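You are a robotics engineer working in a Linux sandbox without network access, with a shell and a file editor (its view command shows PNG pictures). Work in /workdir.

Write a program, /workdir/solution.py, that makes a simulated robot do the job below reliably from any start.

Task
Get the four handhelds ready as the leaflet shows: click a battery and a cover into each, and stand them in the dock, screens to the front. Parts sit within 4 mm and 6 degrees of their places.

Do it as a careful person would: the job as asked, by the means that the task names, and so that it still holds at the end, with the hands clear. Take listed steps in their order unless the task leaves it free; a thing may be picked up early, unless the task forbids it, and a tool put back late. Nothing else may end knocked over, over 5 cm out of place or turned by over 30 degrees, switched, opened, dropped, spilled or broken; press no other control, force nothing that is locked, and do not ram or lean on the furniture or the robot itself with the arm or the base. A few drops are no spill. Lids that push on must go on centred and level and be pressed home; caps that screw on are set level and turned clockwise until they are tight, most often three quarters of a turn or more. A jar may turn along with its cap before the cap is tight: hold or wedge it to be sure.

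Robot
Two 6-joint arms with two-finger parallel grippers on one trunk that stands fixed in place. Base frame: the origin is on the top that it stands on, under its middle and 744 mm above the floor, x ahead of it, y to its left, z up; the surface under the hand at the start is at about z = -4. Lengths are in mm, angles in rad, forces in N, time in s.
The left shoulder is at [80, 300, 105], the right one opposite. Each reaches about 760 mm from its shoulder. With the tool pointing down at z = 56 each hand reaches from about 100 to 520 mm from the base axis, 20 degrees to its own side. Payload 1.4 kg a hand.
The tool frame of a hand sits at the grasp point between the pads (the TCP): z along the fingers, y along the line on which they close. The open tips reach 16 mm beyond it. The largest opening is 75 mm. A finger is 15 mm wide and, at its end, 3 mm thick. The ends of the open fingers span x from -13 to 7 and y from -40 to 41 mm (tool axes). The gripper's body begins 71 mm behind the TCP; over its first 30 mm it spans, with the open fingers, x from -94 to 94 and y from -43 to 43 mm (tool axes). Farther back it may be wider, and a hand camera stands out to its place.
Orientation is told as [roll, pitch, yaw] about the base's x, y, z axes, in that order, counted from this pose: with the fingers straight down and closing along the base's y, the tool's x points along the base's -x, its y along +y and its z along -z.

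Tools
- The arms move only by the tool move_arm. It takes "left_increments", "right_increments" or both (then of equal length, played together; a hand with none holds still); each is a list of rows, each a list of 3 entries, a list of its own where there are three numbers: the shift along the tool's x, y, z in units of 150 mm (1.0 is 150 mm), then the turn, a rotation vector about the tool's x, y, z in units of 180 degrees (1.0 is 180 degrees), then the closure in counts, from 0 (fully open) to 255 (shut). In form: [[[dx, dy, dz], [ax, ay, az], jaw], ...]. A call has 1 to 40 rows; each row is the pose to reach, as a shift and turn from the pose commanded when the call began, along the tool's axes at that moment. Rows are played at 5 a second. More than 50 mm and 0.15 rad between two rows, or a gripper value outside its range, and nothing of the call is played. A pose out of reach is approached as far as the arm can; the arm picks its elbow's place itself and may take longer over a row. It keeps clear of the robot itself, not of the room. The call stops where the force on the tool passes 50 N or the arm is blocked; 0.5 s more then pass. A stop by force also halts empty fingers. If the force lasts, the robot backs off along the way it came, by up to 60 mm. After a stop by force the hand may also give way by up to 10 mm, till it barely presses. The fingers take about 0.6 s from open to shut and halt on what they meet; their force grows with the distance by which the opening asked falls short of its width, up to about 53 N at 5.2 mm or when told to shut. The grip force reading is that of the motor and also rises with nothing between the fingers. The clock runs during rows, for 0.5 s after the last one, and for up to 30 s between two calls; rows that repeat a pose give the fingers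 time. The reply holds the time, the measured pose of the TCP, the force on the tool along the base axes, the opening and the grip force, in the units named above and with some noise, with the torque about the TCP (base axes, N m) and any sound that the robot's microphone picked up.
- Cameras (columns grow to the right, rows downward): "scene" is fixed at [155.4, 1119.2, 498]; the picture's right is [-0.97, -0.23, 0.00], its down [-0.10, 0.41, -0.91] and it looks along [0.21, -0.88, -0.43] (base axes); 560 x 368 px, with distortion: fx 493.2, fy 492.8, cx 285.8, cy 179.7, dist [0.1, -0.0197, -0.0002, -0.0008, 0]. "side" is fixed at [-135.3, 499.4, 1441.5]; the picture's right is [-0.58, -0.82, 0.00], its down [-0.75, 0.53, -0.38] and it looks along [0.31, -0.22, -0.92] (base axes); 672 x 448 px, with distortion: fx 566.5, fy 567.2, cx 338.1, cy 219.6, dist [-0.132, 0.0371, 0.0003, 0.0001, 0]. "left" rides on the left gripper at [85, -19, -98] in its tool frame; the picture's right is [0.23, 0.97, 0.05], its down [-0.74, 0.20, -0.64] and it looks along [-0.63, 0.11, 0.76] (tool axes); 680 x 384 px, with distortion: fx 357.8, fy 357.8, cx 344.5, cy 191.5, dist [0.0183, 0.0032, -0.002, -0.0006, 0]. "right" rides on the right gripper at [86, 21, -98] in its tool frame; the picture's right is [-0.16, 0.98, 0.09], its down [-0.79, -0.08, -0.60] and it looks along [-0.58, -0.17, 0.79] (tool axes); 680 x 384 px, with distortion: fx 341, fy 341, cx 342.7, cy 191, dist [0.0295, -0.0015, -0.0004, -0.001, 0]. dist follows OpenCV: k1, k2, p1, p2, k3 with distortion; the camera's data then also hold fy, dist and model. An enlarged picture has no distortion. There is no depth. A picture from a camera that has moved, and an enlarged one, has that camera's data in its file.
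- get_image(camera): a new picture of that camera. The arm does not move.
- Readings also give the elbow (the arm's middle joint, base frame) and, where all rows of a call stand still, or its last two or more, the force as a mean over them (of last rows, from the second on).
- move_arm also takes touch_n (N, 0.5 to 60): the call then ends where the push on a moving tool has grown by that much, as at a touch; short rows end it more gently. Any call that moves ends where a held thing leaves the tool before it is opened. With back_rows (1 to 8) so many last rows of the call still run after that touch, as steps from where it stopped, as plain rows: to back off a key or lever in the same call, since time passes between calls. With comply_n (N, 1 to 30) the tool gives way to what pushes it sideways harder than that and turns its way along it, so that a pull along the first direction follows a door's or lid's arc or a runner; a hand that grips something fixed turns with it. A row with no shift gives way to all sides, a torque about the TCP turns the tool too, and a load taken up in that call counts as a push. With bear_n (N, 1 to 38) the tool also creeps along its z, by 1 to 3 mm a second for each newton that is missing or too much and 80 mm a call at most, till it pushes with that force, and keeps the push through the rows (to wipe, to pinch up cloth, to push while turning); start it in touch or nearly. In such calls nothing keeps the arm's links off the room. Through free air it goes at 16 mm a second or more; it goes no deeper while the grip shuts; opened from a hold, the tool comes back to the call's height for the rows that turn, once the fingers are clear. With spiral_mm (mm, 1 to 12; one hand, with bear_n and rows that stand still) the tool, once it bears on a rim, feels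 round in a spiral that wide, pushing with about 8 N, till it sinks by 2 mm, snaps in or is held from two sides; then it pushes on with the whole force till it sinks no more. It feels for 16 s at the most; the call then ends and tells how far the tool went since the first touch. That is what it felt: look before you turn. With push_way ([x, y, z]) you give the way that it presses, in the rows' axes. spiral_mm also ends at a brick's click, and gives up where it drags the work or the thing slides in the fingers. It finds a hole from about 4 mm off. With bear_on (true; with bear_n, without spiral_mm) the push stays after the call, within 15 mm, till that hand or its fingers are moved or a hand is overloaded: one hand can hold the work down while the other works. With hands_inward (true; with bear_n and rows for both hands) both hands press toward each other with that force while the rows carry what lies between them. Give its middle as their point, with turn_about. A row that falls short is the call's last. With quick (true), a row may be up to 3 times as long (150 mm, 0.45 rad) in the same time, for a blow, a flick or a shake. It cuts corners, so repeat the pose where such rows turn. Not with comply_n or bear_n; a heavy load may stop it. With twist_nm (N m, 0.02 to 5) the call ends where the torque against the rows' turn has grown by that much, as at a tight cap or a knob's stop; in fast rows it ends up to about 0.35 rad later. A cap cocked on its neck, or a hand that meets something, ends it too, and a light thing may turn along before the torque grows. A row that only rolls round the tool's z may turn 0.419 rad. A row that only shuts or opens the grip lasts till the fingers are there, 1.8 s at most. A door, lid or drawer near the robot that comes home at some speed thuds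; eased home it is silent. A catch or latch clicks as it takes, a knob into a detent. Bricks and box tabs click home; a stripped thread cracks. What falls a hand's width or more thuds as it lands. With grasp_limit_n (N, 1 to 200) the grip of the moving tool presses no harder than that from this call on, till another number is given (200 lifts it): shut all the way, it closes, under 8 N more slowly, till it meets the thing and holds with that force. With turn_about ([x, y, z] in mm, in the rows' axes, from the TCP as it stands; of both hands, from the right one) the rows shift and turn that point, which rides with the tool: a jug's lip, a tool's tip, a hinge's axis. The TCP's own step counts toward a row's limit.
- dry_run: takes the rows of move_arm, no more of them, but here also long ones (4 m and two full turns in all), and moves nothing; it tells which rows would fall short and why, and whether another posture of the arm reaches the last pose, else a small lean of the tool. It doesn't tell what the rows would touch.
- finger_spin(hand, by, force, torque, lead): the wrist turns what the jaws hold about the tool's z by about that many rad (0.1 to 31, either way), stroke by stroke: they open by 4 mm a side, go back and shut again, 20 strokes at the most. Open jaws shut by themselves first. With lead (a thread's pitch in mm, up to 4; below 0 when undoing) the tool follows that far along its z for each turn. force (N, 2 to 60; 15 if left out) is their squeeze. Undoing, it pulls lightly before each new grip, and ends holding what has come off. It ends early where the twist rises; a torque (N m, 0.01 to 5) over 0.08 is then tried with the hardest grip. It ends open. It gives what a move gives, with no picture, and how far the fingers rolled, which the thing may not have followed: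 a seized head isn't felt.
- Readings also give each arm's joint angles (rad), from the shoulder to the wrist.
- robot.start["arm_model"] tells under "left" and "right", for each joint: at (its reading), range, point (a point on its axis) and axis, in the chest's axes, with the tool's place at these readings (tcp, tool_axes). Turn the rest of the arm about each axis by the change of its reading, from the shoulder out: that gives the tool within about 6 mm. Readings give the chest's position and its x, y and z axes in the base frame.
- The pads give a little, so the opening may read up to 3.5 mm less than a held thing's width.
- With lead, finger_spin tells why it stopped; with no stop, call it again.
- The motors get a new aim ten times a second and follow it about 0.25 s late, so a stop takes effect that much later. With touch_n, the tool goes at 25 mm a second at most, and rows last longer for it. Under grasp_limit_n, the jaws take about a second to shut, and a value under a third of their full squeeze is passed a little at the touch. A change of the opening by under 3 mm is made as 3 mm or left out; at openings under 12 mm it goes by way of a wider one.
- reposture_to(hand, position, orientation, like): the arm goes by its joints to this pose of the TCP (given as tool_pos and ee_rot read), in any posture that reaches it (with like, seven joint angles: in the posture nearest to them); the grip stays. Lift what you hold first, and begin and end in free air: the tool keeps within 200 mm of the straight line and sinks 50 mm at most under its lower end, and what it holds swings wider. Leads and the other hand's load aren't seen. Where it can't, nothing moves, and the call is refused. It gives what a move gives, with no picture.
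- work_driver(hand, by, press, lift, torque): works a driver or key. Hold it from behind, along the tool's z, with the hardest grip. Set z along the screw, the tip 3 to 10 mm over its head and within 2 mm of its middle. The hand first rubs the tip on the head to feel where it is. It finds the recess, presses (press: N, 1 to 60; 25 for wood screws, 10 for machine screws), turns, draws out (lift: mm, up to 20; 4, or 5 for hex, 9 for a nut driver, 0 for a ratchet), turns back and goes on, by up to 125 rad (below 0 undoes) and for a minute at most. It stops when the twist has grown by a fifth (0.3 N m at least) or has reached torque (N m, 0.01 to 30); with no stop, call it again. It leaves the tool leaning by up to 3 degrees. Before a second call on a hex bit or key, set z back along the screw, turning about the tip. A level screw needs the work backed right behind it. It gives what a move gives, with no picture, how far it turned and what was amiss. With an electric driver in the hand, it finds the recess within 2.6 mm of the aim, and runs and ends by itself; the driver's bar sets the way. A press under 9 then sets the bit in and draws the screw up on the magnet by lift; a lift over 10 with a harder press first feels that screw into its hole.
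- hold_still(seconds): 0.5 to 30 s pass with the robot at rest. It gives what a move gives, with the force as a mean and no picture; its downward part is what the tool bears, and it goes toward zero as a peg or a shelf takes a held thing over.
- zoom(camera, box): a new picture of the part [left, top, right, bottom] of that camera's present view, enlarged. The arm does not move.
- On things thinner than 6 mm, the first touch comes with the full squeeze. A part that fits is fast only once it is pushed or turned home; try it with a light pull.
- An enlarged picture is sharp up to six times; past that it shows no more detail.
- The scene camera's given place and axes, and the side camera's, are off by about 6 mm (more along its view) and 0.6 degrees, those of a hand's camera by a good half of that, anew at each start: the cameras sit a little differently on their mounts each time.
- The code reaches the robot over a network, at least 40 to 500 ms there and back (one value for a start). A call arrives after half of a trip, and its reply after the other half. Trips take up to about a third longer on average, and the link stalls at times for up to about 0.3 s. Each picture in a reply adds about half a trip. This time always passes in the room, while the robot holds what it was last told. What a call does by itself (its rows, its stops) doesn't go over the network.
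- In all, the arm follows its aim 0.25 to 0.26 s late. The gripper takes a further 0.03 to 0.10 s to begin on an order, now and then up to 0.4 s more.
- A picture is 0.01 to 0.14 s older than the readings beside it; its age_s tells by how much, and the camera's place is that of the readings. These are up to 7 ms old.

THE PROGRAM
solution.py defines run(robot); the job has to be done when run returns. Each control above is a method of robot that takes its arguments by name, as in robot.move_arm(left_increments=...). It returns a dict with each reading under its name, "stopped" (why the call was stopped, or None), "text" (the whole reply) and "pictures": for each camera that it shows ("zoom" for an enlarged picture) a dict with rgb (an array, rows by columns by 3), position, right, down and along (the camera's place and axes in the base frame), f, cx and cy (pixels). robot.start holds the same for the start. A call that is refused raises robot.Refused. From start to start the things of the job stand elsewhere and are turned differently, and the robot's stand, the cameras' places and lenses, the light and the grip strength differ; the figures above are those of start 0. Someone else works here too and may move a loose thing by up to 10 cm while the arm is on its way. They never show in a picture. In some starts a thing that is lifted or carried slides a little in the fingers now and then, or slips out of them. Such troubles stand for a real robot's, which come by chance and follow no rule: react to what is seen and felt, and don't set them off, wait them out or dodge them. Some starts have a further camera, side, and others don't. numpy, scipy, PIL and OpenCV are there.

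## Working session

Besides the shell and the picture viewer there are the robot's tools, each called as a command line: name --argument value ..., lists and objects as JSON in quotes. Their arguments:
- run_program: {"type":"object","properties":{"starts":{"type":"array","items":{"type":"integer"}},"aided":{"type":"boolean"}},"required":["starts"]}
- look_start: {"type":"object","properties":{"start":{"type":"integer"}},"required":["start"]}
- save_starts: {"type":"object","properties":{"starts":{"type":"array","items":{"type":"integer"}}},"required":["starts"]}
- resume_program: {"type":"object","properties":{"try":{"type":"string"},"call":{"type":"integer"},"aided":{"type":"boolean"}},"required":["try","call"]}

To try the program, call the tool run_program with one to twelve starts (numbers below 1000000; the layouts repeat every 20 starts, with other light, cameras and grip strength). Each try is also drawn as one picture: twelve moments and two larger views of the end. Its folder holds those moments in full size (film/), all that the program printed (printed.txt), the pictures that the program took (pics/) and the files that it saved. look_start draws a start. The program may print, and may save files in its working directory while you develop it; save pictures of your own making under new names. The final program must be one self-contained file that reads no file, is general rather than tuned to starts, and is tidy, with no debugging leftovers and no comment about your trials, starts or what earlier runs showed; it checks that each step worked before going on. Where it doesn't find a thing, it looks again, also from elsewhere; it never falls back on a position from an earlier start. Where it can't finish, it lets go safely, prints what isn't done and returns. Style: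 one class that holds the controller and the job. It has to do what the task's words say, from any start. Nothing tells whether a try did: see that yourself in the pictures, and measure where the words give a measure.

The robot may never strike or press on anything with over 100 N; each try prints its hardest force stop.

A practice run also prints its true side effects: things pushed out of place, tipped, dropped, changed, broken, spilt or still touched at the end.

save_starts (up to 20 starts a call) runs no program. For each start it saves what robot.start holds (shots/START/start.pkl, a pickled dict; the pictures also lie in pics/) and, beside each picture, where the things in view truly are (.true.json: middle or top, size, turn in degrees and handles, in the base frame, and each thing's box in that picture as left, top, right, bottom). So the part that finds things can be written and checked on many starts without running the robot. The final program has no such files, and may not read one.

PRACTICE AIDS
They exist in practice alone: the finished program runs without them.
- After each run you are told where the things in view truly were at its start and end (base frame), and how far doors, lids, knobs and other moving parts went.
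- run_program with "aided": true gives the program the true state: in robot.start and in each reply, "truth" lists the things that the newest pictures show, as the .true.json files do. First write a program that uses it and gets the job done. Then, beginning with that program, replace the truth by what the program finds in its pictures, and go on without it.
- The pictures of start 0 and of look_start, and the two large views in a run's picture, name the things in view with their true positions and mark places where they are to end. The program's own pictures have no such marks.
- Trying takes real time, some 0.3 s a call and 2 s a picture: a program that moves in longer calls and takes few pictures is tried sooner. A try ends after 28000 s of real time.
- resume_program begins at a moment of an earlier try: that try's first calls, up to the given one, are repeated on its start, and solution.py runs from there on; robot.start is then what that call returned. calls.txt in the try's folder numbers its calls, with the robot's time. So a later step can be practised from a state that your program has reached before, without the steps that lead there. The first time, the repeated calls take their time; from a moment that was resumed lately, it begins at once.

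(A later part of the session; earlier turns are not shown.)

```bash
cd /workdir && cat src/j3_move.py; cat dev/dbg.py dev/sim.py dev/ed.py
```

```text
    # ------------------------------------------------------------ keeping clear

    def balls(self, hand, q, opening, load=None):
        """Balls (x, y, z, radius) that fill a hand's load, the hand, and its arm down to the shoulder."""
        pose, points, axes = chain(hand.arm, q + hand.bias.value + hand.play.value)
        balls = [np.c_[apply(load.value @ scaled(frame, self.scale), LATTICE * half * self.scale), np.zeros(len(LATTICE))]
                 for frame, half in (load.kind.solids if load else ())]
        balls = np.concatenate(balls + [on_finger(FINGER_BALLS, 1, opening), on_finger(FINGER_BALLS, -1, opening),
                                        PALM_BALLS, [[*apply(hand.camera.value, (0, 0, -12)), 32]]])
        balls[:, :3] = apply(pose @ hand.flange.value, balls[:, :3])
        links = np.concatenate([[points[4] + 24 * axes[4]], LINKS @ points])
        balls = np.concatenate([balls, np.c_[links, np.full(len(links), 39.0)]])
        balls[:, :3] = apply(hand.base.value, balls[:, :3])
        return balls

    def surroundings(self, hand, but=(), alone=False):
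        """What a hand has to keep clear of; `alone` leaves out the other arm."""
        boxes = self.solids(thing for thing in self.things if thing.holder is not hand and thing not in but)
        boxes += FIXTURES + [(shift(z=self.floor.value[0] - 104), (2000, 2000, 100))]
        other = self.other(hand)
        return SimpleNamespace(backs=np.array([inverse(frame)[:3] for frame, _ in boxes]),
                               halves=np.array([half for _, half in boxes])[:, :, None],
                               arm=self.balls(other, other.q, other.opening)[-1 if alone else 0:])

    def clearance(self, balls, around):
        """How far an arm's balls stay from the things, from the arms, and inside the known part of the room."""
        centres, radii = balls[:, :3], balls[:, 3]
        beyond = np.abs(around.backs[:, :, :3] @ centres.T + around.backs[:, :, 3:]) - around.halves
        things = np.linalg.norm(np.maximum(beyond, 0), axis=1) + np.minimum(beyond.max(1), 0) - radii
        trays, dock = ((centres[:, :2] @ fence[:, :2].T + fence[:, 2]).max(1) for fence in self.fences)
        return np.array([things[:, :-3].min(), min(apart(balls, around.arm), apart(balls[:-len(LINKS)], balls[-3:])),
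                         (np.maximum(35 + 0.36 * centres[:, 2] - trays, 20 - dock) - radii).min()])

    def effort(self, hand, pose, opening, around):
        """How awkward a pose is for an arm; infinite where it can't be taken."""
        q = self.joints(hand, pose)
        spare = slack(hand.arm, q)
        if spare < 3:
            return np.inf
        things, arms, fence = self.clearance(self.balls(hand, q, opening), around)
        if things < -1.5 or arms < 8:
            return np.inf
        return 25 / spare + 6 / (things + 2) + 30 / arms + max(0.0, -fence) / 1.5

    def descend(self, cost, middle, reach):
        """The least cost and its place within a box, by ever narrower random draws around the best ones so far."""
        def draw(centres, share):
            places = centres + share * self.random.uniform(np.negative(reach), reach, centres.shape)
            return [(cost(place), place) for place in np.clip(places, np.subtract(middle, reach), np.add(middle, reach))]

        best = draw(np.tile(middle, (350, 1)), 1.0)
        for share, count in ((0.5, 12), (0.35, 10), (0.25, 6), (0.2, 4), (0.15, 3), (0.1, 2), (0.05, 1)):
            best = sorted(best, key=lambda option: option[0])[:count]
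            best += draw(np.tile([place for _, place in best], (60 // count, 1)), share)
        return min(best, key=lambda option: option[0])

    def route(self, hand, goal, onward):
        """Poses that lead to a goal: the straight way through the postures, or else a detour. The robot's own
        check has to let the tool through them, and on to some further poses."""
        around, load = self.surroundings(hand), self.load(hand)
        opening = max(hand.opening, 75 - hand.jaw / 3.4)

        def margins(pose):
            q = self.joints(hand, pose)
            return np.append(self.clearance(self.balls(hand, q, opening, load), around), slack(hand.arm, q))

        ends = self.tool(hand), goal
        needed = np.minimum((16, 25, 0, 1), np.minimum(*map(margins, ends)) - (2, 3, 5, 1))
        a, b = (posture_of(hand.arm, inverse(hand.arm.foot) @ pose) for pose in ends)
        refusals = 0
        for attempt in range(600):
            width = min(1.0, attempt / 150 + refusals / 4) * np.array([0.3, 70, 50, 0.3, 0.3, 0.3])
            bend = (self.random.normal(size=6) + (0.3 * hand.side, -0.7, 1, -0.3, 0, 0)) * width
            shares = np.sort(self.random.uniform(size=(2, 6 if attempt > 200 else 1)), axis=0)
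            poses = self.arc(hand, [a, *(a + (b - a) * shares + bend)[:2 * attempt], b])
            if all((margins(pose) >= needed).all() for pose in poses[1::2] + poses[::2]):
                rows = self.rows(hand, self.steps(hand, poses[::-1 - len(poses) // 36][::-1] + list(onward)))
                if "short" not in self.robot.dry_run(**rows)["text"]:
                    return poses
                refusals += 1
                if refusals > 7:
                    break
        raise RuntimeError(f"the {hand.name} arm has no free way")

    # ------------------------------------------------------------ moving

    @staticmethod
    def posed(hand, posture):
        """The pose of one of the listed postures."""
        mirror = math.radians(hand.side)
        return hand.arm.foot @ pose_of(hand.arm, np.multiply(posture, (mirror, 1, 1, abs(mirror), mirror, mirror)))

    @staticmethod
    def arc(hand, postures):
        """Poses along a chain of postures, near enough to each other for rows."""
        poses = []
        for a, b in zip(postures, postures[1:]):
            probe = [pose_of(hand.arm, posture) for posture in np.linspace(a, b, 5)]
            count = 1 + int(4 * np.max([np.divide(gap(p, q), (30, 7)) for p, q in zip(probe, probe[1:])]))
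            poses += [hand.arm.foot @ pose_of(hand.arm, posture) for posture in np.linspace(a, b, count + 1)[1:]]
        return poses

    def steps(self, hand, poses):
        """The nudges of the commanded pose that lead the tool through true poses."""
        here = chain(hand.arm, hand.q)[0]
        return [between(here, chain(hand.arm, self.joints(hand, pose))[0]) for pose in poses]

    @staticmethod
    def rows(hand, steps):
        return {hand.name + "_increments": [[(v[:3] / 150).tolist(), (v[3:] / np.pi).tolist(), hand.jaw] for v in steps]}

    def command(self, hand, steps, **options):
        """Play nudges of the commanded pose as rows; gives why the call was stopped, or None."""
        self.note(self.robot.move_arm(**self.rows(hand, steps), **options))
        for thing in self.things:
            if thing.holder and thing.holder.opening < thing.holder.width - 5:
                self.lose(thing, "slipped out of the fingers")
        return self.reply["stopped"]

    def follow(self, hand, poses):
        """Lead the tool through true poses."""
        for k in range(0, len(poses), 40):
            if self.command(hand, self.steps(hand, poses[k:k + 40])):
                raise RuntimeError(f"the {hand.name} arm was stopped: {self.reply['stopped']}")

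    def line(self, hand, goal, step=12.0):
        """Move the tool straight to a pose, in rows of `step` mm."""
        here = self.tool(hand)
        way, (mm, degrees) = between(here, goal), gap(here, goal)
        count = 1 + int(max(mm / step, degrees / 4))
        self.follow(hand, [here @ nudge(way * (k + 1) / count) for k in range(count)])

    def reach(self, hand, goal, within=1.0, step=12.0):
        """Move straight to a pose, and correct what the soft joints leave of the way."""
        for _ in range(3):
            miss = between(goal, self.tool(hand)) * (1, 1, 0.7, 100, 100, 60)
            if np.abs(miss).max() > within:
                self.line(hand, goal, step)
                if gap(goal, self.tool(hand))[0] > 12:
                    raise RuntimeError(f"the {hand.name} hand was held up")

    def travel(self, hand, goal, *onward):
        if max(gap(self.tool(hand), goal)) > 4:
            poses, hand.retreat = self.route(hand, goal, onward), None
            self.follow(hand, poses)
        hand.retreat = goal

    def park(self, hand):
        if gap(self.tool(hand), self.posed(hand, REST))[0] > 15:
            self.travel(hand, self.posed(hand, REST))

    @staticmethod
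    def ask_opening(hand, opening):
        """Have the next rows open the fingers this wide."""
        hand.jaw = int(np.clip(255 - 3.4 * opening, 0, 255))

    def set_opening(self, hand, opening, **options):
        self.ask_opening(hand, opening)
        self.command(hand, np.zeros((2, 6)), **options)


import pickle
np.set_printoptions(precision=2,suppress=True,linewidth=200)
DEG=np.array([1,1,1,57.3,57.3,57.3])
class Rec:
    def __init__(s,robot): s.r=robot; s.start=robot.start; s.Refused=robot.Refused; s.log=[]; s.job=None; s.truth=robot.start.get('truth')
    def __getattr__(s,name):
        def call(**kw):
            snap=pickle.dumps({k:v for k,v in s.job.snapshot().items()}) if name=='get_image' else None
            r=getattr(s.r,name)(**kw); s.log.append((name,kw,dict(r),snap))
            if name=='dry_run' and 'short' in r['text']: print(f'   #{len(s.log)} dry',len(list(kw.values())[0]),r['text'][r['text'].find('('):][:70])
            if r.get('truth'): s.truth=r['truth']
            return r
        return call
def _snapshot(s):
    return dict(cov=s.cov.astype(np.float32) if 0 else None,values=[u.value for u in s.unknowns],cams={h.name:s.where(h.camera) for h in s.hands},tools={h.name:s.tool(h) for h in s.hands},scale=s.scale,things=[(t.kind.name,s.where(t),t.holder and t.holder.name) for t in s.things])
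Job.snapshot=_snapshot
def extra(r): return [l for l in r['text'].split('\n') if not l.startswith(('left_','right_','chest','clock','left joints','right joints','stops so far'))]
def show(job,things=None):
    for t in sorted(things or job.things,key=lambda t:t.kind.name):
        P=job.where(t); print('   ',t.kind.name,P[:3,3].round(1),round(heading(P),1),round(lean(P),1))
def run(robot):
    rec=Rec(robot)
    if 'RESUME' in globals():
        print('resume start keys',[k for k in robot.start if not k.startswith(('left','right'))],list(robot.start.get('pictures',{})))
        rec.start=dict(robot.start); rec.start.update(robot.hold_still(seconds=0.5)); rec.start['pictures']={c:robot.get_image(camera=c)['pictures'][c] for c in ('left','right')}
    job=rec.job=Job(rec)
    try: exp(job)
    finally: pickle.dump((rec.start,rec.log),open('log.pkl','wb'))
def _name(a):
    if isinstance(a,SimpleNamespace):
        if hasattr(a,'kind'): return ('empt' if a.kind is EMPTY else a.kind.name.split()[-1][:4])+('H' if a.kind in HANDHELDS else '')+str(JOB[0].where(a)[:3,3].round().astype(int).tolist())
        if hasattr(a,'jaw'): return a.name[0].upper()
        if hasattr(a,'hold'): return 'g(%d,%d,y%d)'%(heading(a.frame),round(-math.degrees(math.atan2(-a.hold[0,2],-a.hold[2,2]))),a.frame[1,3])
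        return ''
    if isinstance(a,np.ndarray) and a.shape==(4,4): return str(a[:3,3].round().astype(int).tolist()+[round(heading(a))])
    return str(a) if isinstance(a,(int,np.integer,str)) else ''
JOB=[None]
def _trace(n):
    f=getattr(Job,n)
    def g(s,*a,**k):
        JOB[0]=s; print(f'#{len(s.robot.log)} t{s.reply["clock"]:.0f}',n.upper(),*[_name(x) for x in a]); return f(s,*a,**k)
    setattr(Job,n,g)
for _n in 'pick lay_down insert press hand_over stand search'.split():
    if hasattr(Job,_n): _trace(_n)
_vp=Job.viewpoint
def _viewpoint(s,*a,**k):
    r=_vp(s,*a,**k)
    if r is None: print('NOVIEW',a[0].name)
    return r
Job.viewpoint=_viewpoint
_cmd=Job.command
def _command(s,h,steps,**k):
    try: return _cmd(s,h,steps,**k)
    finally:
        e=extra(s.reply)
        if e or np.linalg.norm(h.force)>9: print(f'   #{len(s.robot.log)}',h.name[0],'F',h.force,'z %.1f'%s.tool(h)[2,3],'op',h.opening,*e)
Job.command=_command
_fit=fit_shape; FITS=[]
def fit_shape(view,shape,*a,**k):
    f=_fit(view,shape,*a,**k); FITS.append((shape,f)); return f
_mis=Job.misfit
def _misfit(s,*a):
    m=_mis(s,*a)
    if m[0]<15: print('   misfit',m)
    return m
Job.misfit=_misfit
_trk=Job.track
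def _track(s,view):
    JOB[0]=s; FITS.clear(); held=[(t,t.value) for t in s.things if t.holder]; _trk(s,view)
    if view.missed: print(f'   #{len(s.robot.log)} missed',*map(_name,view.missed))
    for t,v in held:
        if t not in view.found: print(f'   #{len(s.robot.log)} held not seen by',view.hand.name,[(float(round(f.score,2)),round(f.amount)) for sh,f in FITS if sh is t.kind.shape])
        elif gap(v,t.value)[0]>1.5 or gap(v,t.value)[1]>1.2: print(f'   #{len(s.robot.log)} slid',(between(v,t.value)*DEG).round(1))
    return view
Job.track=_track
_dis=Job.examine
def _examine(s,view,g):
    JOB[0]=s; k=len(view.found); FITS.clear(); _dis(s,view,g)
    if len(s.fences[0])>1 and len(view.found)>k: t=view.found[-1]; print(f'   #{len(s.robot.log)} discover',_name(t),'lean %.0f score %.2f'%(lean(t.value),max(f.score for _,f in FITS)))
Job.examine=_examine
# planner only: ideal arms, no pictures
from lib import *
exec(open('/workdir/dev/dbg.py').read())
import io,contextlib
EXTRA=json.load(open('/workdir/dev/leaf.json')) if os.path.exists('/workdir/dev/leaf.json') else {}
class Ideal:
    class Refused(Exception): pass
    def __init__(s,n):
        s.start=start(n%40); s.log=[]; s.r={k:v for k,v in s.start.items() if k!='pictures'}; s.r['text']='heard: snap'; s.r['stopped']=None; s.least=999; s.T=truth(n)
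        s.leaf=([t for t in s.T if t['name']=='leaflet']+[EXTRA.get(str(n%20))])[0]
    def move_arm(s,**kw):
        s.log.append(0); s.r=dict(s.r)
        for h in s.job.hands:
            rows=kw.get(h.name+'_increments')
            if not rows: continue
            T0=Job.reading(s.r,h); prev=T0; assert len(rows)<=40
            for row in rows:
                T=T0@nudge(np.r_[np.array(row[0])*150,np.array(row[1])*np.pi]); g=gap(prev,T); assert g[0]<50 and g[1]<8.5,g; prev=T
                if s.leaf:
                    B=s.job.balls(h,joints_of(h.arm,inverse(h.arm.foot)@T),h.opening,s.job.load(h)); L=s.leaf; a,b,c=L['size']; P=np.abs(apply(inverse(lying(*L['centre'][:2],L['centre'][2]-c/2,L['yaw'])),B[:,:3]))
                    e=np.c_[P[:,0]-a/2,(P[:,1]*c+P[:,2]*b/2-b*c/2)/math.hypot(c,b/2),P[:,2]-c]; d=(np.linalg.norm(np.maximum(e,0),axis=1)+np.minimum(e.max(1),0)-B[:,3]).min()
                    if d<s.least: s.least=d; s.when=len(s.log)
            s.r[h.name+'_tool_pos']=T[:3,3]; s.r[h.name+'_ee_rot']=Rotation.from_matrix((T@DOWN)[:3,:3]).as_euler('xyz'); s.r['clock']+=len(rows)/5+.8
            s.r[h.name+'_opening']=75-row[2]/3.4 if row[2]<255 else h.want
        return s.r
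    def hold_still(s,**k): return s.r
    def dry_run(s,**k): assert len(list(k.values())[0])<=40; return dict(text='')
class SJ(Job):
    def survey(s):
        for h in s.hands:
            for p in SURVEY: s.travel(h,s.posed(h,p))
        T=s.robot.T; s.size.value[0]=[t['size'][0]/360 for t in T if 'dock' in t['name']][0]; rng=np.random.default_rng(s.n)
        for t in T:
            k={'handheld':EMPTY,'battery':BATTERY,'battery cover':COVER,'charging dock':DOCK}.get(t['name'])
            if k: s.things.append(s.new_thing(k,tpose(t)@turn(z=rng.uniform(0,360) if s.n>=20 and k is BATTERY else 180*rng.integers(2) if s.n>=20 and k is EMPTY else 0)))
            if k is EMPTY: s.floor.value[0]=t['foot_top_z'][0]
        for h in s.hands:
            h.bias.value=np.radians(rng.normal(0,1,6)*[0,.3,.3,2,1.5,2]); h.base.value=h.base.value@shift(np.degrees(h.bias.value[3])*3.9)@turn(y=-1)
        s.fences = [s.outline((*HANDHELDS, BATTERY, COVER), 420), s.outline((*HANDHELDS, COVER, DOCK), 200)]
        R=np.full((2*int(CHART_HALF[1]/3)+1,2*int(CHART_HALF[0]/3)+1),5,np.float32)
        for k in (EMPTY,BATTERY,COVER,DOCK):
            P=np.concatenate([apply(f,LATTICE*(h+14))[:,:2] for f,h in s.solids(s.of_kind(k))]); C=cv2.boxPoints(cv2.minAreaRect(((P-CHART_MIDDLE)/3+np.array(R.shape[::-1])//2).astype(np.float32))); cv2.fillConvexPoly(R,C.astype(np.int32),60)
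        s.roughness=R; s.calibrated=True
        for h in s.hands: s.park(h)
    def look(s,h): return SimpleNamespace(found=list(s.things),missed=[],hand=h)
    def scan(s,*a,**k): pass
    def grip(s,h,t,g): h.want=g.width*s.scale; Job.grip(s,h,t,g)
    def release(s,h,t):
        Job.release(s,h,t)
        if t.kind is not CLOSED and t.value[2,3]>s.floor.value[0]+15: t.value=shift(z=-4.5)@t.value
def one(n,verbose=False):
    r=Ideal(n); job=r.job=SJ(r); job.n=n; out=io.StringIO(); t0=time.time(); res='ok'
    with contextlib.redirect_stdout(out):
        try: job.run()
        except Exception as e:
            import traceback; res=repr(e); traceback.print_exc(file=out)
    txt='\n'.join(l for l in out.getvalue().split('\n') if not l.startswith('   '))
    if verbose: print(txt)
    print(n,res,'docked',sum(map(job.docked,job.of_kind(CLOSED))),'calls',len(r.log),'t %.0f cpu %.0f'%(r.r['clock'],time.time()-t0),'relays',txt.count('LAY_DOWN batt['),txt.count('LAY_DOWN cove['),txt.count('LAY_DOWN coveH'),'blind',txt.count('NOVIEW'),'overs',txt.count('HAND_OVER'),'setbacks',txt.count('etback'),'leaf %.0f'%r.least,getattr(r,'when',''),flush=True)
    return job
if __name__=='__main__':
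    for n in sys.argv[1:]: one(int(n),len(sys.argv)==2)
def sub(p,*pairs):
    p='/workdir/'+p; s=open(p).read()
    for a,b in pairs:
        assert a in s,(p,a); s=s.replace(a,b)
    open(p,'w').write(s)
def span(p,a,b,new):
    p='/workdir/'+p; s=open(p).read(); i=s.index(a); j=s.index(b,i) if b else len(s); open(p,'w').write(s[:i]+new+s[j:])
```

```bash
cd /workdir && sed -n 1,230p src/j4_handle.py
```

```text
    # ------------------------------------------------------------ taking and leaving things

    def lose(self, thing, why):
        """Stop believing in a thing, and break off the step."""
        self.forget(thing)
        raise RuntimeError(f"a {thing.kind.name} {why}")

    def confirm(self, hand, *things):
        """Measure things again, and break off the step unless they are about where they were."""
        before = [self.where(thing) for thing in things]
        view = self.look(hand)
        if view.missed or any(thing not in view.found for thing in things):
            self.scan(view)
        for thing, pose in zip(things, before):
            if thing not in view.found and not thing.holder:
                self.lose(thing, "is no longer at its place")
            if gap(pose, self.where(thing))[0] > 12:
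                raise RuntimeError(f"a {thing.kind.name} has moved")
        return view

    def on(self, pose, frame):
        """Where a frame of a model is on a thing at a pose."""
        return pose @ scaled(frame, self.scale)

    def at(self, pose, grasp):
        """Where the tool is in a grasp of a thing at a pose."""
        return self.on(pose, grasp.frame) @ grasp.hold

    def efforts(self, poses, grasps, but=(), room=3.0):
        """The efforts to come down on poses of a thing, by pose, hand and grasp. A grasp that has
        failed costs more, so that others get their turn."""
        table = np.empty((len(poses), 2, len(grasps)))
        for h, hand in enumerate(self.hands):
            around = self.surroundings(hand, but, alone=True)
            for (p, pose), (g, grasp) in itertools.product(enumerate(poses), enumerate(grasps)):
                tool = self.at(pose, grasp)
                table[p, h, g] = np.inf if slack(hand.arm, self.joints(hand, HOVER @ tool)) < 2 else (
                    grasp.price + self.effort(hand, tool, grasp.width * self.scale + 2 * room, around))
        return table + [[8 * sum(tried[0] is hand and tried[1] is grasp for tried in self.failures) for grasp in grasps]
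                        for hand in self.hands]

    def wide_enough(self, hand, tool, width, thing):
        """An opening that leaves the fingers as much room towards a thing as towards its neighbours."""
        around, q = self.surroundings(hand, [thing], alone=True), self.joints(hand, tool)
        return width + 2 * max((2.5, 3.5, 5, 7), key=lambda room: min(
            room, self.clearance(self.balls(hand, q, width + 2 * room), around)[0] + 1) + room / 100)

    def grip(self, hand, thing, grasp):
        width = grasp.width * self.scale
        self.set_opening(hand, 0, grasp_limit_n=200 if thing.kind in HANDHELDS else 35)
        if not width - 4.5 < hand.opening < width + 2.5:
            self.set_opening(hand, width + 8)
            raise RuntimeError(f"the fingers missed a {thing.kind.name}")
        hand.width, hand.grasp = width, SimpleNamespace(frame=ORIGIN, price=0.0, width=grasp.width)
        self.put(thing, self.where(thing), hand, spread(1.5, 1.5))
        thing.value[1, 3] = 0

    def release(self, hand, thing):
        opening = self.wide_enough(hand, self.tool(hand), hand.width, thing)
        self.put(thing, self.where(thing), None, spread(2, 2))
        thing.fresh = True
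        self.set_opening(hand, opening)

    def pick(self, hand, thing, grasp):
        self.park(self.other(hand))
        self.ask_opening(hand, self.wide_enough(hand, self.at(thing.value, grasp), grasp.width * self.scale, thing))
        self.travel(hand, HOVER @ self.at(thing.value, grasp), self.at(thing.value, grasp))
        for height in (23 if thing.kind in HANDHELDS else 15, 0):
            self.confirm(hand, thing)
            self.reach(hand, shift(z=height) @ self.at(thing.value, grasp), 1.2)
        if lean(thing.value) < 2 and thing.value[2, 3] < self.floor.value[0] + thing.kind.half[2] + 3:
            self.vacated.append((thing.kind, self.on(thing.value, shift(z=-thing.kind.half[2]))))
        self.grip(hand, thing, grasp)
        self.line(hand, HOVER @ self.tool(hand))

    def free_spots(self, kind):
        """Poses in which a thing can be laid down: plain places near where both hands reach well, and places
        that things of its kind were taken from."""
        boxes = self.solids(thing for thing in self.things if not thing.holder) + FIXTURES
        places = [lying(x, y, self.floor.value[0] - 3.5, yaw)
                  for x, y, yaw in itertools.product(range(70, 380, 12), range(-210, 211, 30), range(0, 180, 30))]
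        prices = [max(self.rough(place, kind.half), 12) + gap(shift(140), place)[0] / 10 for place in places]
        chosen = []
        for most, group in ((20, [places[k] for k in np.argsort(prices)[:400] if prices[k] < 50]),
                            (25, [place for other, place in self.vacated if other is kind])):
            for place in group:
                body = apply(place, (LATTICE + (0, 0, 1)) * kind.half)
                if len(chosen) < most and all(np.greater(gap(place, other), (25, 1)).any() for other in chosen) and all(
                        distances(body, frame, half).min() > 10 for frame, half in boxes):
                    chosen.append(place)
        heights = kind.half[2], max(frame[2, 3] + half[2] for frame, half in kind.solids)
        return [self.on(place, lying(0, 0, height, yaw) @ face)
                for place in chosen for yaw in (0, 180) for face, height in zip(FACES, heights)]

    def lay_down(self, thing, spot):
        hand = thing.holder
        self.park(self.other(hand))
        self.travel(hand, HOVER @ spot @ inverse(thing.value), spot @ inverse(thing.value))
        self.confirm(hand, thing)
        self.reach(hand, shift(z=8) @ spot @ inverse(thing.value), 2.0)
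        self.line(hand, shift(z=-1) @ spot @ inverse(thing.value), 4)
        self.release(hand, thing)
        self.line(hand, HOVER @ self.tool(hand))
        self.confirm(hand, thing)

    def meeting(self, thing, grasp):
        """A pose of a held thing at which the other hand can take it with a grasp, or None."""
        hands = thing.holder, self.other(thing.holder)
        arounds = [self.surroundings(hand, [thing], alone=True) for hand in hands]
        back = inverse(scaled(grasp.frame, self.scale))

        def framed(place):
            return shift(*place[:3]) @ turn(x=90 * hands[0].side) @ turn(*place[3:5]) @ turn(z=place[5])

        def cost(place):
            frame = framed(place)
            tools = frame @ back @ inverse(thing.value), frame @ grasp.hold
            joints = [(h, self.joints(hands[h], shift(*frame[:3, 2] * away) @ tools[h]))
                      for h, away in ((0, 0), (1, 0), (0, -50), (1, 50))]
            spare = min(slack(hands[h].arm, q) for h, q in joints)
            if spare < 6:
                return 1000 - spare
            balls = [self.balls(hands[h], q, 75, self.load(hands[h])) for h, q in joints]
            room = np.min([self.clearance(some, arounds[h]) for some, (h, _) in zip(balls, joints)], axis=0)
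            room = min(*(room - (20, 15, 0)), 5 * (apart(balls[0][-len(balls[1]):], balls[1]) - 7))
            return 500 - room if room < 0 else 200 / spare + 60 / (room + 10) + place[2] / 25

        value, place = self.descend(cost, (290, 0, 190, 0, 0, 0), (120, 160, 90, 45, 45, 180))
        return framed(place) @ back if value < 400 else None

    def hand_over(self, thing, pose, grasp):
        """Pass a thing to the other hand, which takes it from the opposite side."""
        giver = thing.holder
        taker = self.other(giver)
        away = shift(*(self.on(pose, grasp.frame)[:3, 2] * 50))
        self.park(taker)
        self.travel(giver, pose @ inverse(thing.value))
        self.look(giver)
        self.ask_opening(taker, 75)
        self.travel(taker, away @ self.at(self.where(thing), grasp), self.at(self.where(thing), grasp))
        for share in (0.55, 0):
            self.look(taker)
            self.reach(taker, scaled(away, share) @ self.at(self.where(thing), grasp), 1.2)
        self.grip(taker, thing, grasp)
        taker.retreat, giver.retreat = None, inverse(away) @ self.tool(giver)
        self.set_opening(giver, 75)
        self.line(giver, giver.retreat)
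        self.look(giver)
        self.look(taker)
        self.park(giver)

    def deliver(self, things, goals):
        """Do the next move towards one of the things at each goal: a pick, a last move, a pass to the other
        hand, which turns the grasp over, or a rest on the table, after which either hand can grasp anew."""
        things = sorted(things, key=lambda thing: not thing.holder)
        kind, holder = things[0].kind, things[0].holder
        grasps, spots = kind.grasps, self.free_spots(kind)
        if holder:
            holder.grasp.hold, grasps, self.attempt = inverse(things[0].value), grasps + [holder.grasp], (holder, holder.grasp)
        new = np.where(np.arange(len(grasps)) < len(kind.grasps), 0, np.inf)
        sides = [(grasp.frame @ grasp.hold)[2, 2] for grasp in grasps]
        picking = self.efforts([self.where(thing) for thing in things], grasps) + new
        laying = self.efforts(spots, grasps) + 0.03 * np.arange(len(spots))[:, None, None]
        if holder:
            picking[0] = np.inf
            picking[0, int(holder.side < 0), -1] = -1000
        if not goals:
            return self.lay_down(things[0], spots[least(laying + picking[0])[0]])
        ending = np.array([self.efforts(goal.poses, grasps, goal.hosts) for goal in goals])
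        passing = (ending.min(1) + new)[:, ::-1, None] + np.where(np.outer(sides, sides) < 0, 15, np.inf)
        onward = np.minimum(ending.min(1), passing.min(3))
        resting = laying + (laying + onward[:, None] + new).min((2, 3), keepdims=True) + 20
        total = picking[:, None] + np.minimum(onward, resting.min(1, initial=np.inf))
        pairs = zip(*linear_sum_assignment(np.minimum(total.min((2, 3)), 500)))
        t, k = min(pairs, key=lambda pair: total[pair].min())
        if holder and total[t, k].min() > 0:
            return self.deliver(things, [])
        h, g = least(total[t, k])
        if not holder:
            self.attempt = self.hands[h], grasps[g]
            return self.pick(self.hands[h], things[t], grasps[g])
        if ending[k, :, h, g].min() < total[t, k, h, g] + 1001:
            return goals[k].finish(things[t], ending[k, :, h, g].argmin())
        for other in np.argsort(passing[k, h, g])[:6]:
            pose = self.meeting(things[t], grasps[other]) if passing[k, h, g, other] < resting[k, :, h, g].min(initial=500) else None
            if pose is not None:
                self.attempt = self.other(holder), grasps[other]
                return self.hand_over(things[t], pose, grasps[other])
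        return self.lay_down(things[t], spots[least(resting[k, :, h, g])[0]])

    # ------------------------------------------------------------ batteries and covers

    def seats(self, host, stage):
        """The poses that a part may have in a handheld."""
        return [self.on(host.value, stage.seat) @ turn(z=yaw) for yaw in stage.yaws]

    def misfit(self, part, host, stage):
        """How far a part is from its seat: sideways and upward in mm, and in degrees."""
        miss = min((between(seat, self.where(part)) for seat in self.seats(host, stage)), key=lambda v: v[3:] @ v[3:])
        return np.array([math.hypot(*miss[:2]), miss[2], math.degrees(np.linalg.norm(miss[3:]))])

    def fit_next(self, stage):
        """Do the next move towards a part of this stage in every handheld."""
        for host in self.of_kind(stage.after):
            if not host.firm:
                host.kind = stage.before
                if not any(inside(part.value[:3, 3], self.solids([host], 5)) for part in self.of_kind(stage.part)):
                    self.things.append(self.new_thing(stage.part, self.seats(host, stage)[0]))
        parts, hosts = self.of_kind(stage.part), self.of_kind(stage.before)
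        if not any(part.holder for part in parts):
            if not hosts:
                return self.stages.remove(stage)
            for part, host in itertools.product(parts, hosts):
                if (self.misfit(part, host, stage) < ON_SEAT).all():
                    return self.press(part, host, stage)
        return self.deliver(parts, [
            SimpleNamespace(poses=self.seats(host, stage), hosts=[host],
                            finish=lambda part, yaw, host=host: self.insert(part, host, stage, yaw)) for host in hosts])

    def insert(self, part, host, stage, yaw):
        """Line a held part up with its seat and leave it lying on it."""
        hand = part.holder

        def above(height):
            return self.seats(host, stage)[yaw] @ shift(z=height) @ inverse(part.value)

        self.park(self.other(hand))
        self.travel(hand, above(36), above(0))
        self.confirm(hand, part, host)
```

```bash
cd /workdir && sed -n 231,445p src/j4_handle.py
```

```text
        for _ in range(4):
            self.reach(hand, above(12), 0.8)
            self.confirm(hand, part, host)
            if np.abs(between(above(12), self.tool(hand)) * (1, 1, 0.3, 50, 50, 60)).max() < 1.0:
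                break
        self.line(hand, above(4.5), 3)
        self.confirm(hand, part, host)
        if (self.misfit(part, host, stage) > ON_SEAT).any():
            raise RuntimeError(f"a {part.kind.name} didn't get onto its seat")
        self.release(hand, part)
        self.loosen(host, JOSTLE)
        self.line(hand, shift(z=30) @ self.tool(hand))
        self.confirm(hand, part, host)

    def press(self, part, host, stage):
        """Press with the fingertips on the middle of a part that lies on its seat, until it clicks."""
        ways = PRESSES[part.kind.name]
        _, h, way = least(self.efforts([part.value], ways, [part, host], -8))
        hand = self.hands[h]
        self.attempt = hand, ways[way]
        self.park(self.other(hand))
        self.ask_opening(hand, 65)
        self.travel(hand, *(shift(z=height) @ self.at(part.value, ways[way]) for height in (22, -30)))
        self.confirm(hand, part)
        self.ask_opening(hand, 14)
        self.reach(hand, shift(z=3) @ self.at(part.value, ways[way]), 1.5, 6)
        down, depth, clicked = np.r_[-self.tool(hand)[2, :3], 0, 0, 0], 0, False
        while not clicked and depth < 60 and np.linalg.norm(hand.force) < 43:
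            step = 4 if hand.force[2] < 26 else 2
            stopped, depth = self.command(hand, np.linspace(0 * down, step * down, 3)[1:]), depth + step
            clicked = any(sound in self.reply["text"] for sound in ("snap", "click"))
            if stopped:
                break
        self.command(hand, np.linspace(0 * down, -(depth + 5) * down, 5)[1:])
        self.ask_opening(hand, 65)
        self.line(hand, shift(z=25) @ self.tool(hand), 7)
        self.loosen(host, JOSTLE)
        part.fresh = True
        self.confirm(hand, part, host)
        if (self.misfit(part, host, stage) > (3, 2.8 if clicked else 1.8, 4)).any():
            raise RuntimeError(f"a {part.kind.name} didn't click in")
        self.forget(part)
        host.kind, host.firm, self.failures = stage.after, True, []

    # ------------------------------------------------------------ the dock

    def pockets(self):
        """The poses of handhelds that stand in the dock."""
        return [self.on(dock.value, mouth @ STANDING) for dock in self.of_kind(DOCK) for mouth in MOUTHS]

    def off_pocket(self, thing, k):
        """How far a handheld's foot is from the bottom of a pocket: across, upward and to the rear."""
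        foot = (0, -CLOSED.half[1] * self.scale, 0)
        return np.abs(apply(inverse(self.pockets()[k]) @ self.where(thing), foot) - foot)

    def docked(self, thing):
        return not thing.holder and any((self.off_pocket(thing, k) < (5, 4, 6)).all() and gap(thing.value, pocket)[1] < 8
                                        for k, pocket in enumerate(self.pockets()))

    def dock_next(self):
        """Do the next move towards all handhelds standing in the dock."""
        handhelds = self.of_kind(CLOSED)
        self.deliver([thing for thing in handhelds if not self.docked(thing)], [
            SimpleNamespace(poses=[pocket], hosts=[], finish=lambda thing, _, k=k: self.stand(thing, k))
            for k, pocket in enumerate(self.pockets())
            if all(thing.holder or gap(pocket, thing.value)[0] > 10 for thing in handhelds)])

    def viewpoint(self, hand, points, slope, distance, avoid=()):
        """A free pose from which a hand's camera sees some points well, clear of the balls to avoid."""
        around, middle = self.surroundings(hand, alone=not avoid), np.mean(points, axis=0)
        around.arm = np.concatenate([around.arm, *avoid])
        screens = self.solids(thing for thing in self.of_kind(CLOSED) if self.docked(thing))

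        def posed(place):
            tool = turn(*place[:2]) @ turn(z=place[2]) @ DOWN
            tool[:3, 3] = middle - apply(tool @ hand.camera.value, np.array([place[3], -0.22, 1]) * place[4])
            return tool

        def cost(place):
            tool = posed(place)
            q, eye = self.joints(hand, tool), (tool @ hand.camera.value)[:3, 3]
            spare = slack(hand.arm, q)
            if spare < 5:
                return 1000 - spare
            rays = np.linspace(eye, points, 12)[:-1].reshape(-1, 3)
            room = min(*(self.clearance(self.balls(hand, q, 75), around) - (25, 30, 0)),
                       apart(np.c_[rays, np.zeros(len(rays))], around.arm) - 3)
            if room < 0:
                return 500 - room
            steep = (eye - middle)[2] / np.linalg.norm(eye - middle)
            return abs(place[4] - distance) / 40 + 10 * abs(steep - slope) + 30 / spare + 5 * hidden(eye, points, screens, 2).sum()

        value, place = self.descend(cost, (0, 0, 0, 0, 310), (65, 65, 180, 0.45, 130))
        return posed(place) if value < 400 else None

    def stand(self, thing, k):
        """Lower a handheld into a pocket of the dock while the other hand's camera watches."""
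        hand, (dock,) = thing.holder, self.of_kind(DOCK)
        watcher = self.other(hand)

        def above(height, nod=0):
            return self.pockets()[k] @ shift(y=height - 43) @ turn(x=nod) @ shift(y=43) @ inverse(thing.value)

        self.park(watcher)
        self.travel(hand, above(60), above(0))
        self.look(hand)
        mouth = apply(self.on(dock.value, MOUTHS[k]), [(x, -15, z) for x in (-30, 30) for z in (0, 50)])
        post = self.viewpoint(watcher, mouth, 0.7, 180,
                              [self.balls(hand, self.joints(hand, above(0) @ shift(z=z)), 75) for z in (0, -55)])
        if post is not None:
            self.ask_opening(watcher, 75)
            self.travel(watcher, post)
            self.confirm(watcher, dock)
        else:
            watcher = hand
        for _ in range(4):
            self.reach(hand, above(40), 1.0, 6)
            self.look(watcher)
            if self.off_pocket(thing, k)[[0, 2]].max() < 1.2:
                break
        for height in (18, -4):
            self.line(hand, above(height, 2 * (height < 0)), 5)
            self.look(watcher)
            if (self.off_pocket(thing, k) > (4, max(height, 0) + 9, 4)).any():
                raise RuntimeError("a handheld didn't go into its pocket")
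        self.release(hand, thing)
        hand.retreat = self.tool(hand) @ shift(z=-55)
        self.line(hand, hand.retreat)
        self.confirm(watcher, thing)
        if not self.docked(thing):
            raise RuntimeError("a handheld doesn't stand right")
        self.failures = []

    # ------------------------------------------------------------ the job

    def missing(self):
        """The names of the things that the job needs and whose places aren't known."""
        empty, loaded, closed, batteries, covers, docks = (
            len(self.of_kind(kind)) for kind in (*HANDHELDS, BATTERY, COVER, DOCK))
        lacks = {"the dock": docks < 1, "a handheld": empty + loaded + closed < 4, "a battery": batteries < empty,
                 "a cover": covers < empty + loaded}
        return [name for name in lacks if lacks[name]]

    def search(self):
        """Look for what is missing: around the place where it was last seen, and then all over the table."""
        spots = [] if self.last_seen is None else [
            self.last_seen[:2] + radius * self.random.normal(size=2) for radius in (0, 0, 50, 80)]
        spots += [np.add(spot, self.random.uniform(-50, 50, 2)) for spot in TOUR * 2]
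        for x, y in spots:
            for hand in sorted(self.hands, key=lambda hand: -hand.side * y)[:1 + (abs(y) < 200)]:
                post = self.viewpoint(hand, [(x, y, self.floor.value[0])], 1.0, self.random.uniform(230, 350))
                if post is not None:
                    with contextlib.suppress(RuntimeError):
                        self.glance(hand, post)
                if not self.missing():
                    return
        raise LookupError(f"{' and '.join(self.missing())} can't be found")

    def glance(self, hand, post):
        self.park(self.other(hand))
        self.ask_opening(hand, 75)
        self.travel(hand, post)
        self.scan(self.look(hand))

    def back_off(self):
        """Bring the hands back into free air after a step was broken off."""
        for hand in self.hands:
            if hand.retreat is not None and gap(self.tool(hand), hand.retreat)[0] > 10:
                self.line(hand, hand.retreat, 8)

    def undone(self):
        """What is still to be done, in words."""
        closed = self.of_kind(CLOSED)
        counts = {"have no battery": len(closed + self.of_kind(LOADED)), "have no cover": len(closed),
                  "aren't in the dock": sum(map(self.docked, closed))}
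        return [f"{4 - count} of the handhelds {lack}" for lack, count in counts.items() if count < 4]

    def work(self):
        """Go on with the job from whatever state it is in."""
        self.back_off()
        if not self.calibrated:
            self.survey()
        while self.stages or self.undone():
            if self.missing() and not any(map(self.load, self.hands)):
                self.search()
            elif self.stages:
                self.fit_next(self.stages[0])
            else:
                self.dock_next()

    def leave(self):
        """Lay down what the hands hold and bring them to rest."""
        self.back_off()
        for load in filter(None, map(self.load, self.hands)):
            self.deliver([load], [])
        for hand in self.random.permutation(self.hands):
            self.park(hand)

    def persist(self, action, tries):
        """Take an action up again after each setback, unless too many come in a row."""
        self.failures = []
        for _ in range(60):
            try:
                action()
                break
            except (RuntimeError, LookupError, self.robot.Refused) as why:
                print(f"Setback: {why}.")
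                self.failures.append(self.attempt)
                if len(self.failures) >= tries or isinstance(why, LookupError):
                    break

    def run(self):
        self.persist(self.work, 20)
        self.persist(self.leave, 5)
        print(f"Not done: {'; '.join(self.undone())}." if self.undone() else "All four handhelds stand in the dock.")
```

```bash
cd /workdir/dev && export OMP_NUM_THREADS=1 OPENBLAS_NUM_THREADS=1 && timeout 550 python sim.py 6 | tail -70
```

```text
#148 t300 PICK L coveH[213, 116, 13] g(-90,0,y5)
#153 t308 HAND_OVER coveH[213, 116, 61] [331, 107, 186, 175] g(90,-35,y36)
#161 t327 STAND coveH[331, 107, 186] 3
#168 t343 PICK R coveH[213, -54, 13] g(90,0,y-5)
#174 t355 HAND_OVER coveH[213, -54, 61] [274, -20, 150, -1] g(90,-35,y48)
#182 t377 STAND coveH[274, -20, 150] 2
#189 t393 PICK R coveH[213, 31, 13] g(-90,0,y5)
#195 t406 HAND_OVER coveH[213, 31, 61] [328, -89, 172, 9] g(90,-35,y36)
#203 t425 STAND coveH[328, -89, 172] 0
Setback: a handheld doesn't stand right.
#210 t441 PICK L coveH[391, 180, 94] g(90,-35,y36)
#216 t452 STAND coveH[391, 180, 142] 0
Setback: a handheld doesn't stand right.
#223 t465 PICK L coveH[391, 180, 94] g(90,-35,y36)
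#229 t476 STAND coveH[391, 180, 142] 0
Setback: a handheld doesn't stand right.
#236 t489 PICK L coveH[391, 180, 94] g(90,-35,y36)
#242 t500 STAND coveH[391, 180, 142] 0
Setback: a handheld doesn't stand right.
#249 t513 PICK L coveH[391, 180, 94] g(90,-35,y36)
#255 t524 STAND coveH[391, 180, 142] 0
Setback: a handheld doesn't stand right.
#262 t537 PICK L coveH[391, 180, 94] g(90,-35,y36)
#268 t548 STAND coveH[391, 180, 142] 0
Setback: a handheld doesn't stand right.
#275 t561 PICK L coveH[391, 180, 94] g(90,-35,y36)
#281 t572 STAND coveH[391, 180, 142] 0
Setback: a handheld doesn't stand right.
#288 t585 PICK L coveH[391, 180, 94] g(90,-35,y36)
#294 t596 STAND coveH[391, 180, 142] 0
Setback: a handheld doesn't stand right.
#301 t609 PICK L coveH[391, 180, 94] g(90,-35,y36)
#307 t620 STAND coveH[391, 180, 142] 0
Setback: a handheld doesn't stand right.
#314 t633 PICK L coveH[391, 180, 94] g(90,-35,y36)
#320 t643 STAND coveH[391, 180, 142] 0
Setback: a handheld doesn't stand right.
#327 t657 PICK L coveH[391, 180, 94] g(90,-35,y36)
#333 t668 STAND coveH[391, 180, 142] 0
Setback: a handheld doesn't stand right.
#340 t681 PICK L coveH[391, 180, 94] g(90,-35,y36)
#346 t692 STAND coveH[391, 180, 142] 0
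Setback: a handheld doesn't stand right.
#353 t705 PICK L coveH[391, 180, 94] g(90,-35,y36)
#359 t716 STAND coveH[391, 180, 142] 0
Setback: a handheld doesn't stand right.
#366 t730 PICK L coveH[391, 180, 94] g(90,-35,y36)
#372 t741 STAND coveH[391, 180, 142] 0
Setback: a handheld doesn't stand right.
#379 t754 PICK L coveH[391, 180, 94] g(90,-35,y36)
#385 t765 STAND coveH[391, 180, 142] 0
Setback: a handheld doesn't stand right.
#392 t778 PICK L coveH[391, 180, 94] g(90,-35,y36)
#398 t789 STAND coveH[391, 180, 142] 0
Setback: a handheld doesn't stand right.
#405 t802 PICK L coveH[391, 180, 94] g(90,-35,y36)
#411 t813 STAND coveH[391, 180, 142] 0
Setback: a handheld doesn't stand right.
#418 t826 PICK L coveH[391, 180, 94] g(90,-35,y36)
#424 t837 STAND coveH[391, 180, 142] 0
Setback: a handheld doesn't stand right.
#431 t851 PICK L coveH[391, 180, 94] g(90,-35,y36)
#437 t862 STAND coveH[391, 180, 142] 0
Setback: a handheld doesn't stand right.
#444 t875 PICK L coveH[391, 180, 94] g(90,-35,y36)
#450 t886 STAND coveH[391, 180, 142] 0
Setback: a handheld doesn't stand right.
Not done: 2 of the handhelds aren't in the dock.

6 ok docked 2 calls 459 t 906 cpu 29 relays 0 0 0 blind 0 overs 3 setbacks 20 leaf 999 
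```

```bash
cd /workdir/dev && cat lib.py vw.py calls.py res.py ft.py; ls /workdir /workdir/runs 2>/dev/null | head -80
```

```text
import pickle, json, glob, sys, os, time
_src=''.join(open(f).read() for f in sorted(glob.glob('/workdir/src/*.py')))
open('/tmp/built.py','w').write(_src); exec(compile(_src,'/tmp/built.py','exec'))
np.set_printoptions(precision=2,suppress=True,linewidth=200)
sys.path.insert(0,'/workdir/dev')
from mont import mont
def start(s): return pickle.load(open(f'/workdir/shots/{s}/start.pkl','rb'))
def truth(s):
    T={}
    for f in glob.glob(f'/workdir/shots/{s%20}/pics/*.true.json')+glob.glob(f'/workdir/shots/{s%20+20}/pics/*.true.json'):
        for t in json.load(open(f))['things']:
            if not any(k[0]==t['name'] and abs(k[1][0]-t['centre'][0])+abs(k[1][1]-t['centre'][1])<30 for k in T): T[(t['name'],tuple(t['centre']))]=t
    return list(T.values())
def tpose(t):
    T=lying(*t['centre'],t['yaw'])
    if t['name']=='charging dock': T[2,3]=t['foot_top_z'][0]
    return T
def draw(view,items,k=2,gamma=.7):
    o=cv2.resize(np.clip(view.colour[...,:3],0,255).astype(np.uint8)[...,::-1],None,fx=k,fy=k,interpolation=cv2.INTER_CUBIC)
    o=(255*(o/255.)**gamma).astype(np.uint8)
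    cs,_=cv2.findContours(cv2.resize((view.free>1000).astype(np.uint8),None,fx=k,fy=k,interpolation=0),cv2.RETR_LIST,1); cv2.drawContours(o,cs,-1,(255,0,255),1)
    for it in items:
        sh,T=it[:2]; i,P,px,n,w=edges_in(view,sh,T,it[3] if len(it)>3 else ())
        for p in px: cv2.circle(o,tuple(np.rint(((p+.5)*k-.5)*16).astype(int)),12,(0,255,0),-1,cv2.LINE_AA,4)
        if len(it)>2 and len(px): cv2.putText(o,it[2],tuple((px.mean(0)*k).astype(int)),0,0.5,(255,255,0),2)
    return o
def show(job):
    for t in sorted(job.things,key=lambda t:t.kind.name):
        P=job.where(t); print('   ',t.kind.name,P[:3,3].round(1),round(heading(P),1),round(lean(P),1),np.sqrt(np.diag(job.cov)[t.slot])[:3].round(1))
# vw.py run idx... : pictures with the belief before each
from lib import *
K={k.name:k for k in (BATTERY,COVER,EMPTY,LOADED,CLOSED,DOCK)}; K['empty handheld']=EMPTY
def loadlog(run):
    f=glob.glob(f'/workdir/runs/{run}*/log.pkl'); return pickle.load(open(sorted(f,key=len)[0],'rb'))
if __name__=='__main__':
    st,log=loadlog(sys.argv[1]); ims=[]; ids=[i for i,l in enumerate(log) if l[0]=='get_image']
    a=[x for x in sys.argv[2:] if x[0]!='+']; raw='+raw' in sys.argv
    for i in a:
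        i=int(i); i=ids[i] if i<0 else max(j for j in ids if j<i)
        n,kw,r,snap=log[i]; sn=pickle.loads(snap); v=make_view(r['pictures'][kw['camera']])
        o=draw(v,[] if raw else [(K[k].shape,scaled(inverse(sn['cams'][kw['camera']])@P,1/sn['scale'])) for k,P,h in sn['things']]); cv2.putText(o,f'{i+1} {kw["camera"]}',(5,25),0,.9,(0,0,255),2); ims.append(o)
    mont(ims,'/workdir/dev/m1.png',2 if len(ims)>1 else 1,0.55 if len(ims)>1 else 1)
# calls.py run a b : raw calls with truth of nearest things
from vw import *
st,log=loadlog(sys.argv[1])
for i in range(int(sys.argv[2])-1,min(len(log),int(sys.argv[3]))):
    n,kw,r,snap=log[i]
    if n=='get_image':
        sn=pickle.loads(snap); T=sn['tools'][kw['camera']]
        near=sorted(r.get('truth') or [],key=lambda t:np.linalg.norm(np.array(t['centre'])-T[:3,3]))
        near=[t for t in near if 'tray' not in t['name']][:2]
        print(i+1,'img',kw['camera'],T[:3,3].round(1),[(t['name'],t['centre'],t['yaw']) for t in near])
    elif n=='move_arm':
        for h in ('left','right'):
            if h+'_increments' in kw:
                rows=kw[h+'_increments']; print(i+1,h[0],len(rows),(np.array(rows[-1][0])*150).round(1),(np.array(rows[-1][1])*180).round(1),rows[-1][2],'->',r[h+'_tool_pos'],'F',r[h+'_force'],'op',r[h+'_opening'],r['stopped'] or '',[l for l in r['text'].split('\n') if 'heard' in l] or '')
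    elif n!='dry_run': print(i+1,n,kw)
# res.py run idx.. : per-edge residuals (mm, + = inward) of the held/nearest closed handheld
import sys; a=sys.argv[1:]; sys.argv=['',a[0],'cover']
from ft import *
E=np.array(handheld_edges()+front_edges()+cover_edges(COVER_SEAT)); eid=np.concatenate([[k]*max(1,int(np.linalg.norm(e[3:6]-e[:3])/3)) for k,e in enumerate(E)]); R={}
for i in map(int,a[1:]):
    v=setup(i-1); t=max([t for t in job.things if t.kind is CLOSED],key=lambda t:t.value[2,3]); sh=CLOSED.shape; sc=job.screens(v,[o for o in job.things if o is not t])
    g=job.as_seen(v,t.value); f=fit_shape(v,sh,g,spread(8,4),NEAR,sc); print(i,'%.2f %.0f'%(f.score,f.amount),(between(g,f.pose)*[1,1,1,57,57,57]).round(1),(np.sqrt(np.diag(f.noise))*[1,1,1,57,57,57]).round(1))
    idx,P,px,n,w=edges_in(v,sh,f.pose,sc); m,s=match_edges(v,sh.tint[idx],px,n,3)
    for k in set(eid[idx]):
        q=eid[idx]==k
        if q.sum()>2: R.setdefault(k,{})[i]='%4.1f/%2.0f'%(np.median(m[q]),np.median(s[q]))
for k in sorted(R): print('%6.1f %6.1f %6.1f'%tuple((E[k,:3]+E[k,3:6])/2),'|',*[R[k].get(int(i),'       ') for i in a[1:]])
# ft.py run kind idx... : refit things of a kind in logged pictures with the current models
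from vw import *
st,log=loadlog(sys.argv[1])
class R:
    start=st
    def get_image(s,camera): return s.r
r=R(); job=Job(r)
ids=[int(a)-1 for a in sys.argv[3:]] or [i for i,l in enumerate(log) if l[0]=='get_image']
def setup(i):
    n,kw,r.r,snap=log[i]; sn=pickle.loads(snap); job.note(next(l[2] for l in log[i::-1] if l[0] not in ('get_image','dry_run')))
    for u,v in zip(job.unknowns[:12],sn['values']): u.value=v
    job.things=[SimpleNamespace(kind=K[k],value=P,holder=None,held=h) for k,P,h in sn['things']]
    return job.photograph(job.hands[kw['camera']=='right'])
if __name__=='__main__':
  for i in ids:
    v=setup(i)
    for t in job.things:
        if t.kind.name!=sys.argv[2]: continue
        g=job.as_seen(v,t.value); f=fit_shape(v,t.kind.shape,g,spread(8,4),NEAR,job.screens(v,[o for o in job.things if o is not t]))
        if f.amount>20: print(i+1,t.held or '',t.value[:2,3].round(),'score %.2f amount %.0f'%(f.score,f.amount),(between(g,f.pose)*[1,1,1,57,57,57]).round(1),(np.sqrt(np.diag(f.noise))*[1,1,1,57,57,57]).round(1))
/workdir:
__pycache__
dev
mk.sh
old
pics
runs
shots
solution.py
src
start0
surveys

/workdir/runs:
002_start3
003_start12
004_start3
005_start11
006_start0
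006_start14
006_start19
006_start4
006_start5
006_start9
008_start3
009_start3
010_start3
011_start3
012_start3
013_start3
014_start3
015_start3
016_start1
016_start13
016_start15
016_start6
017_start1
017_start13
017_start15
017_start6
018_start3
```

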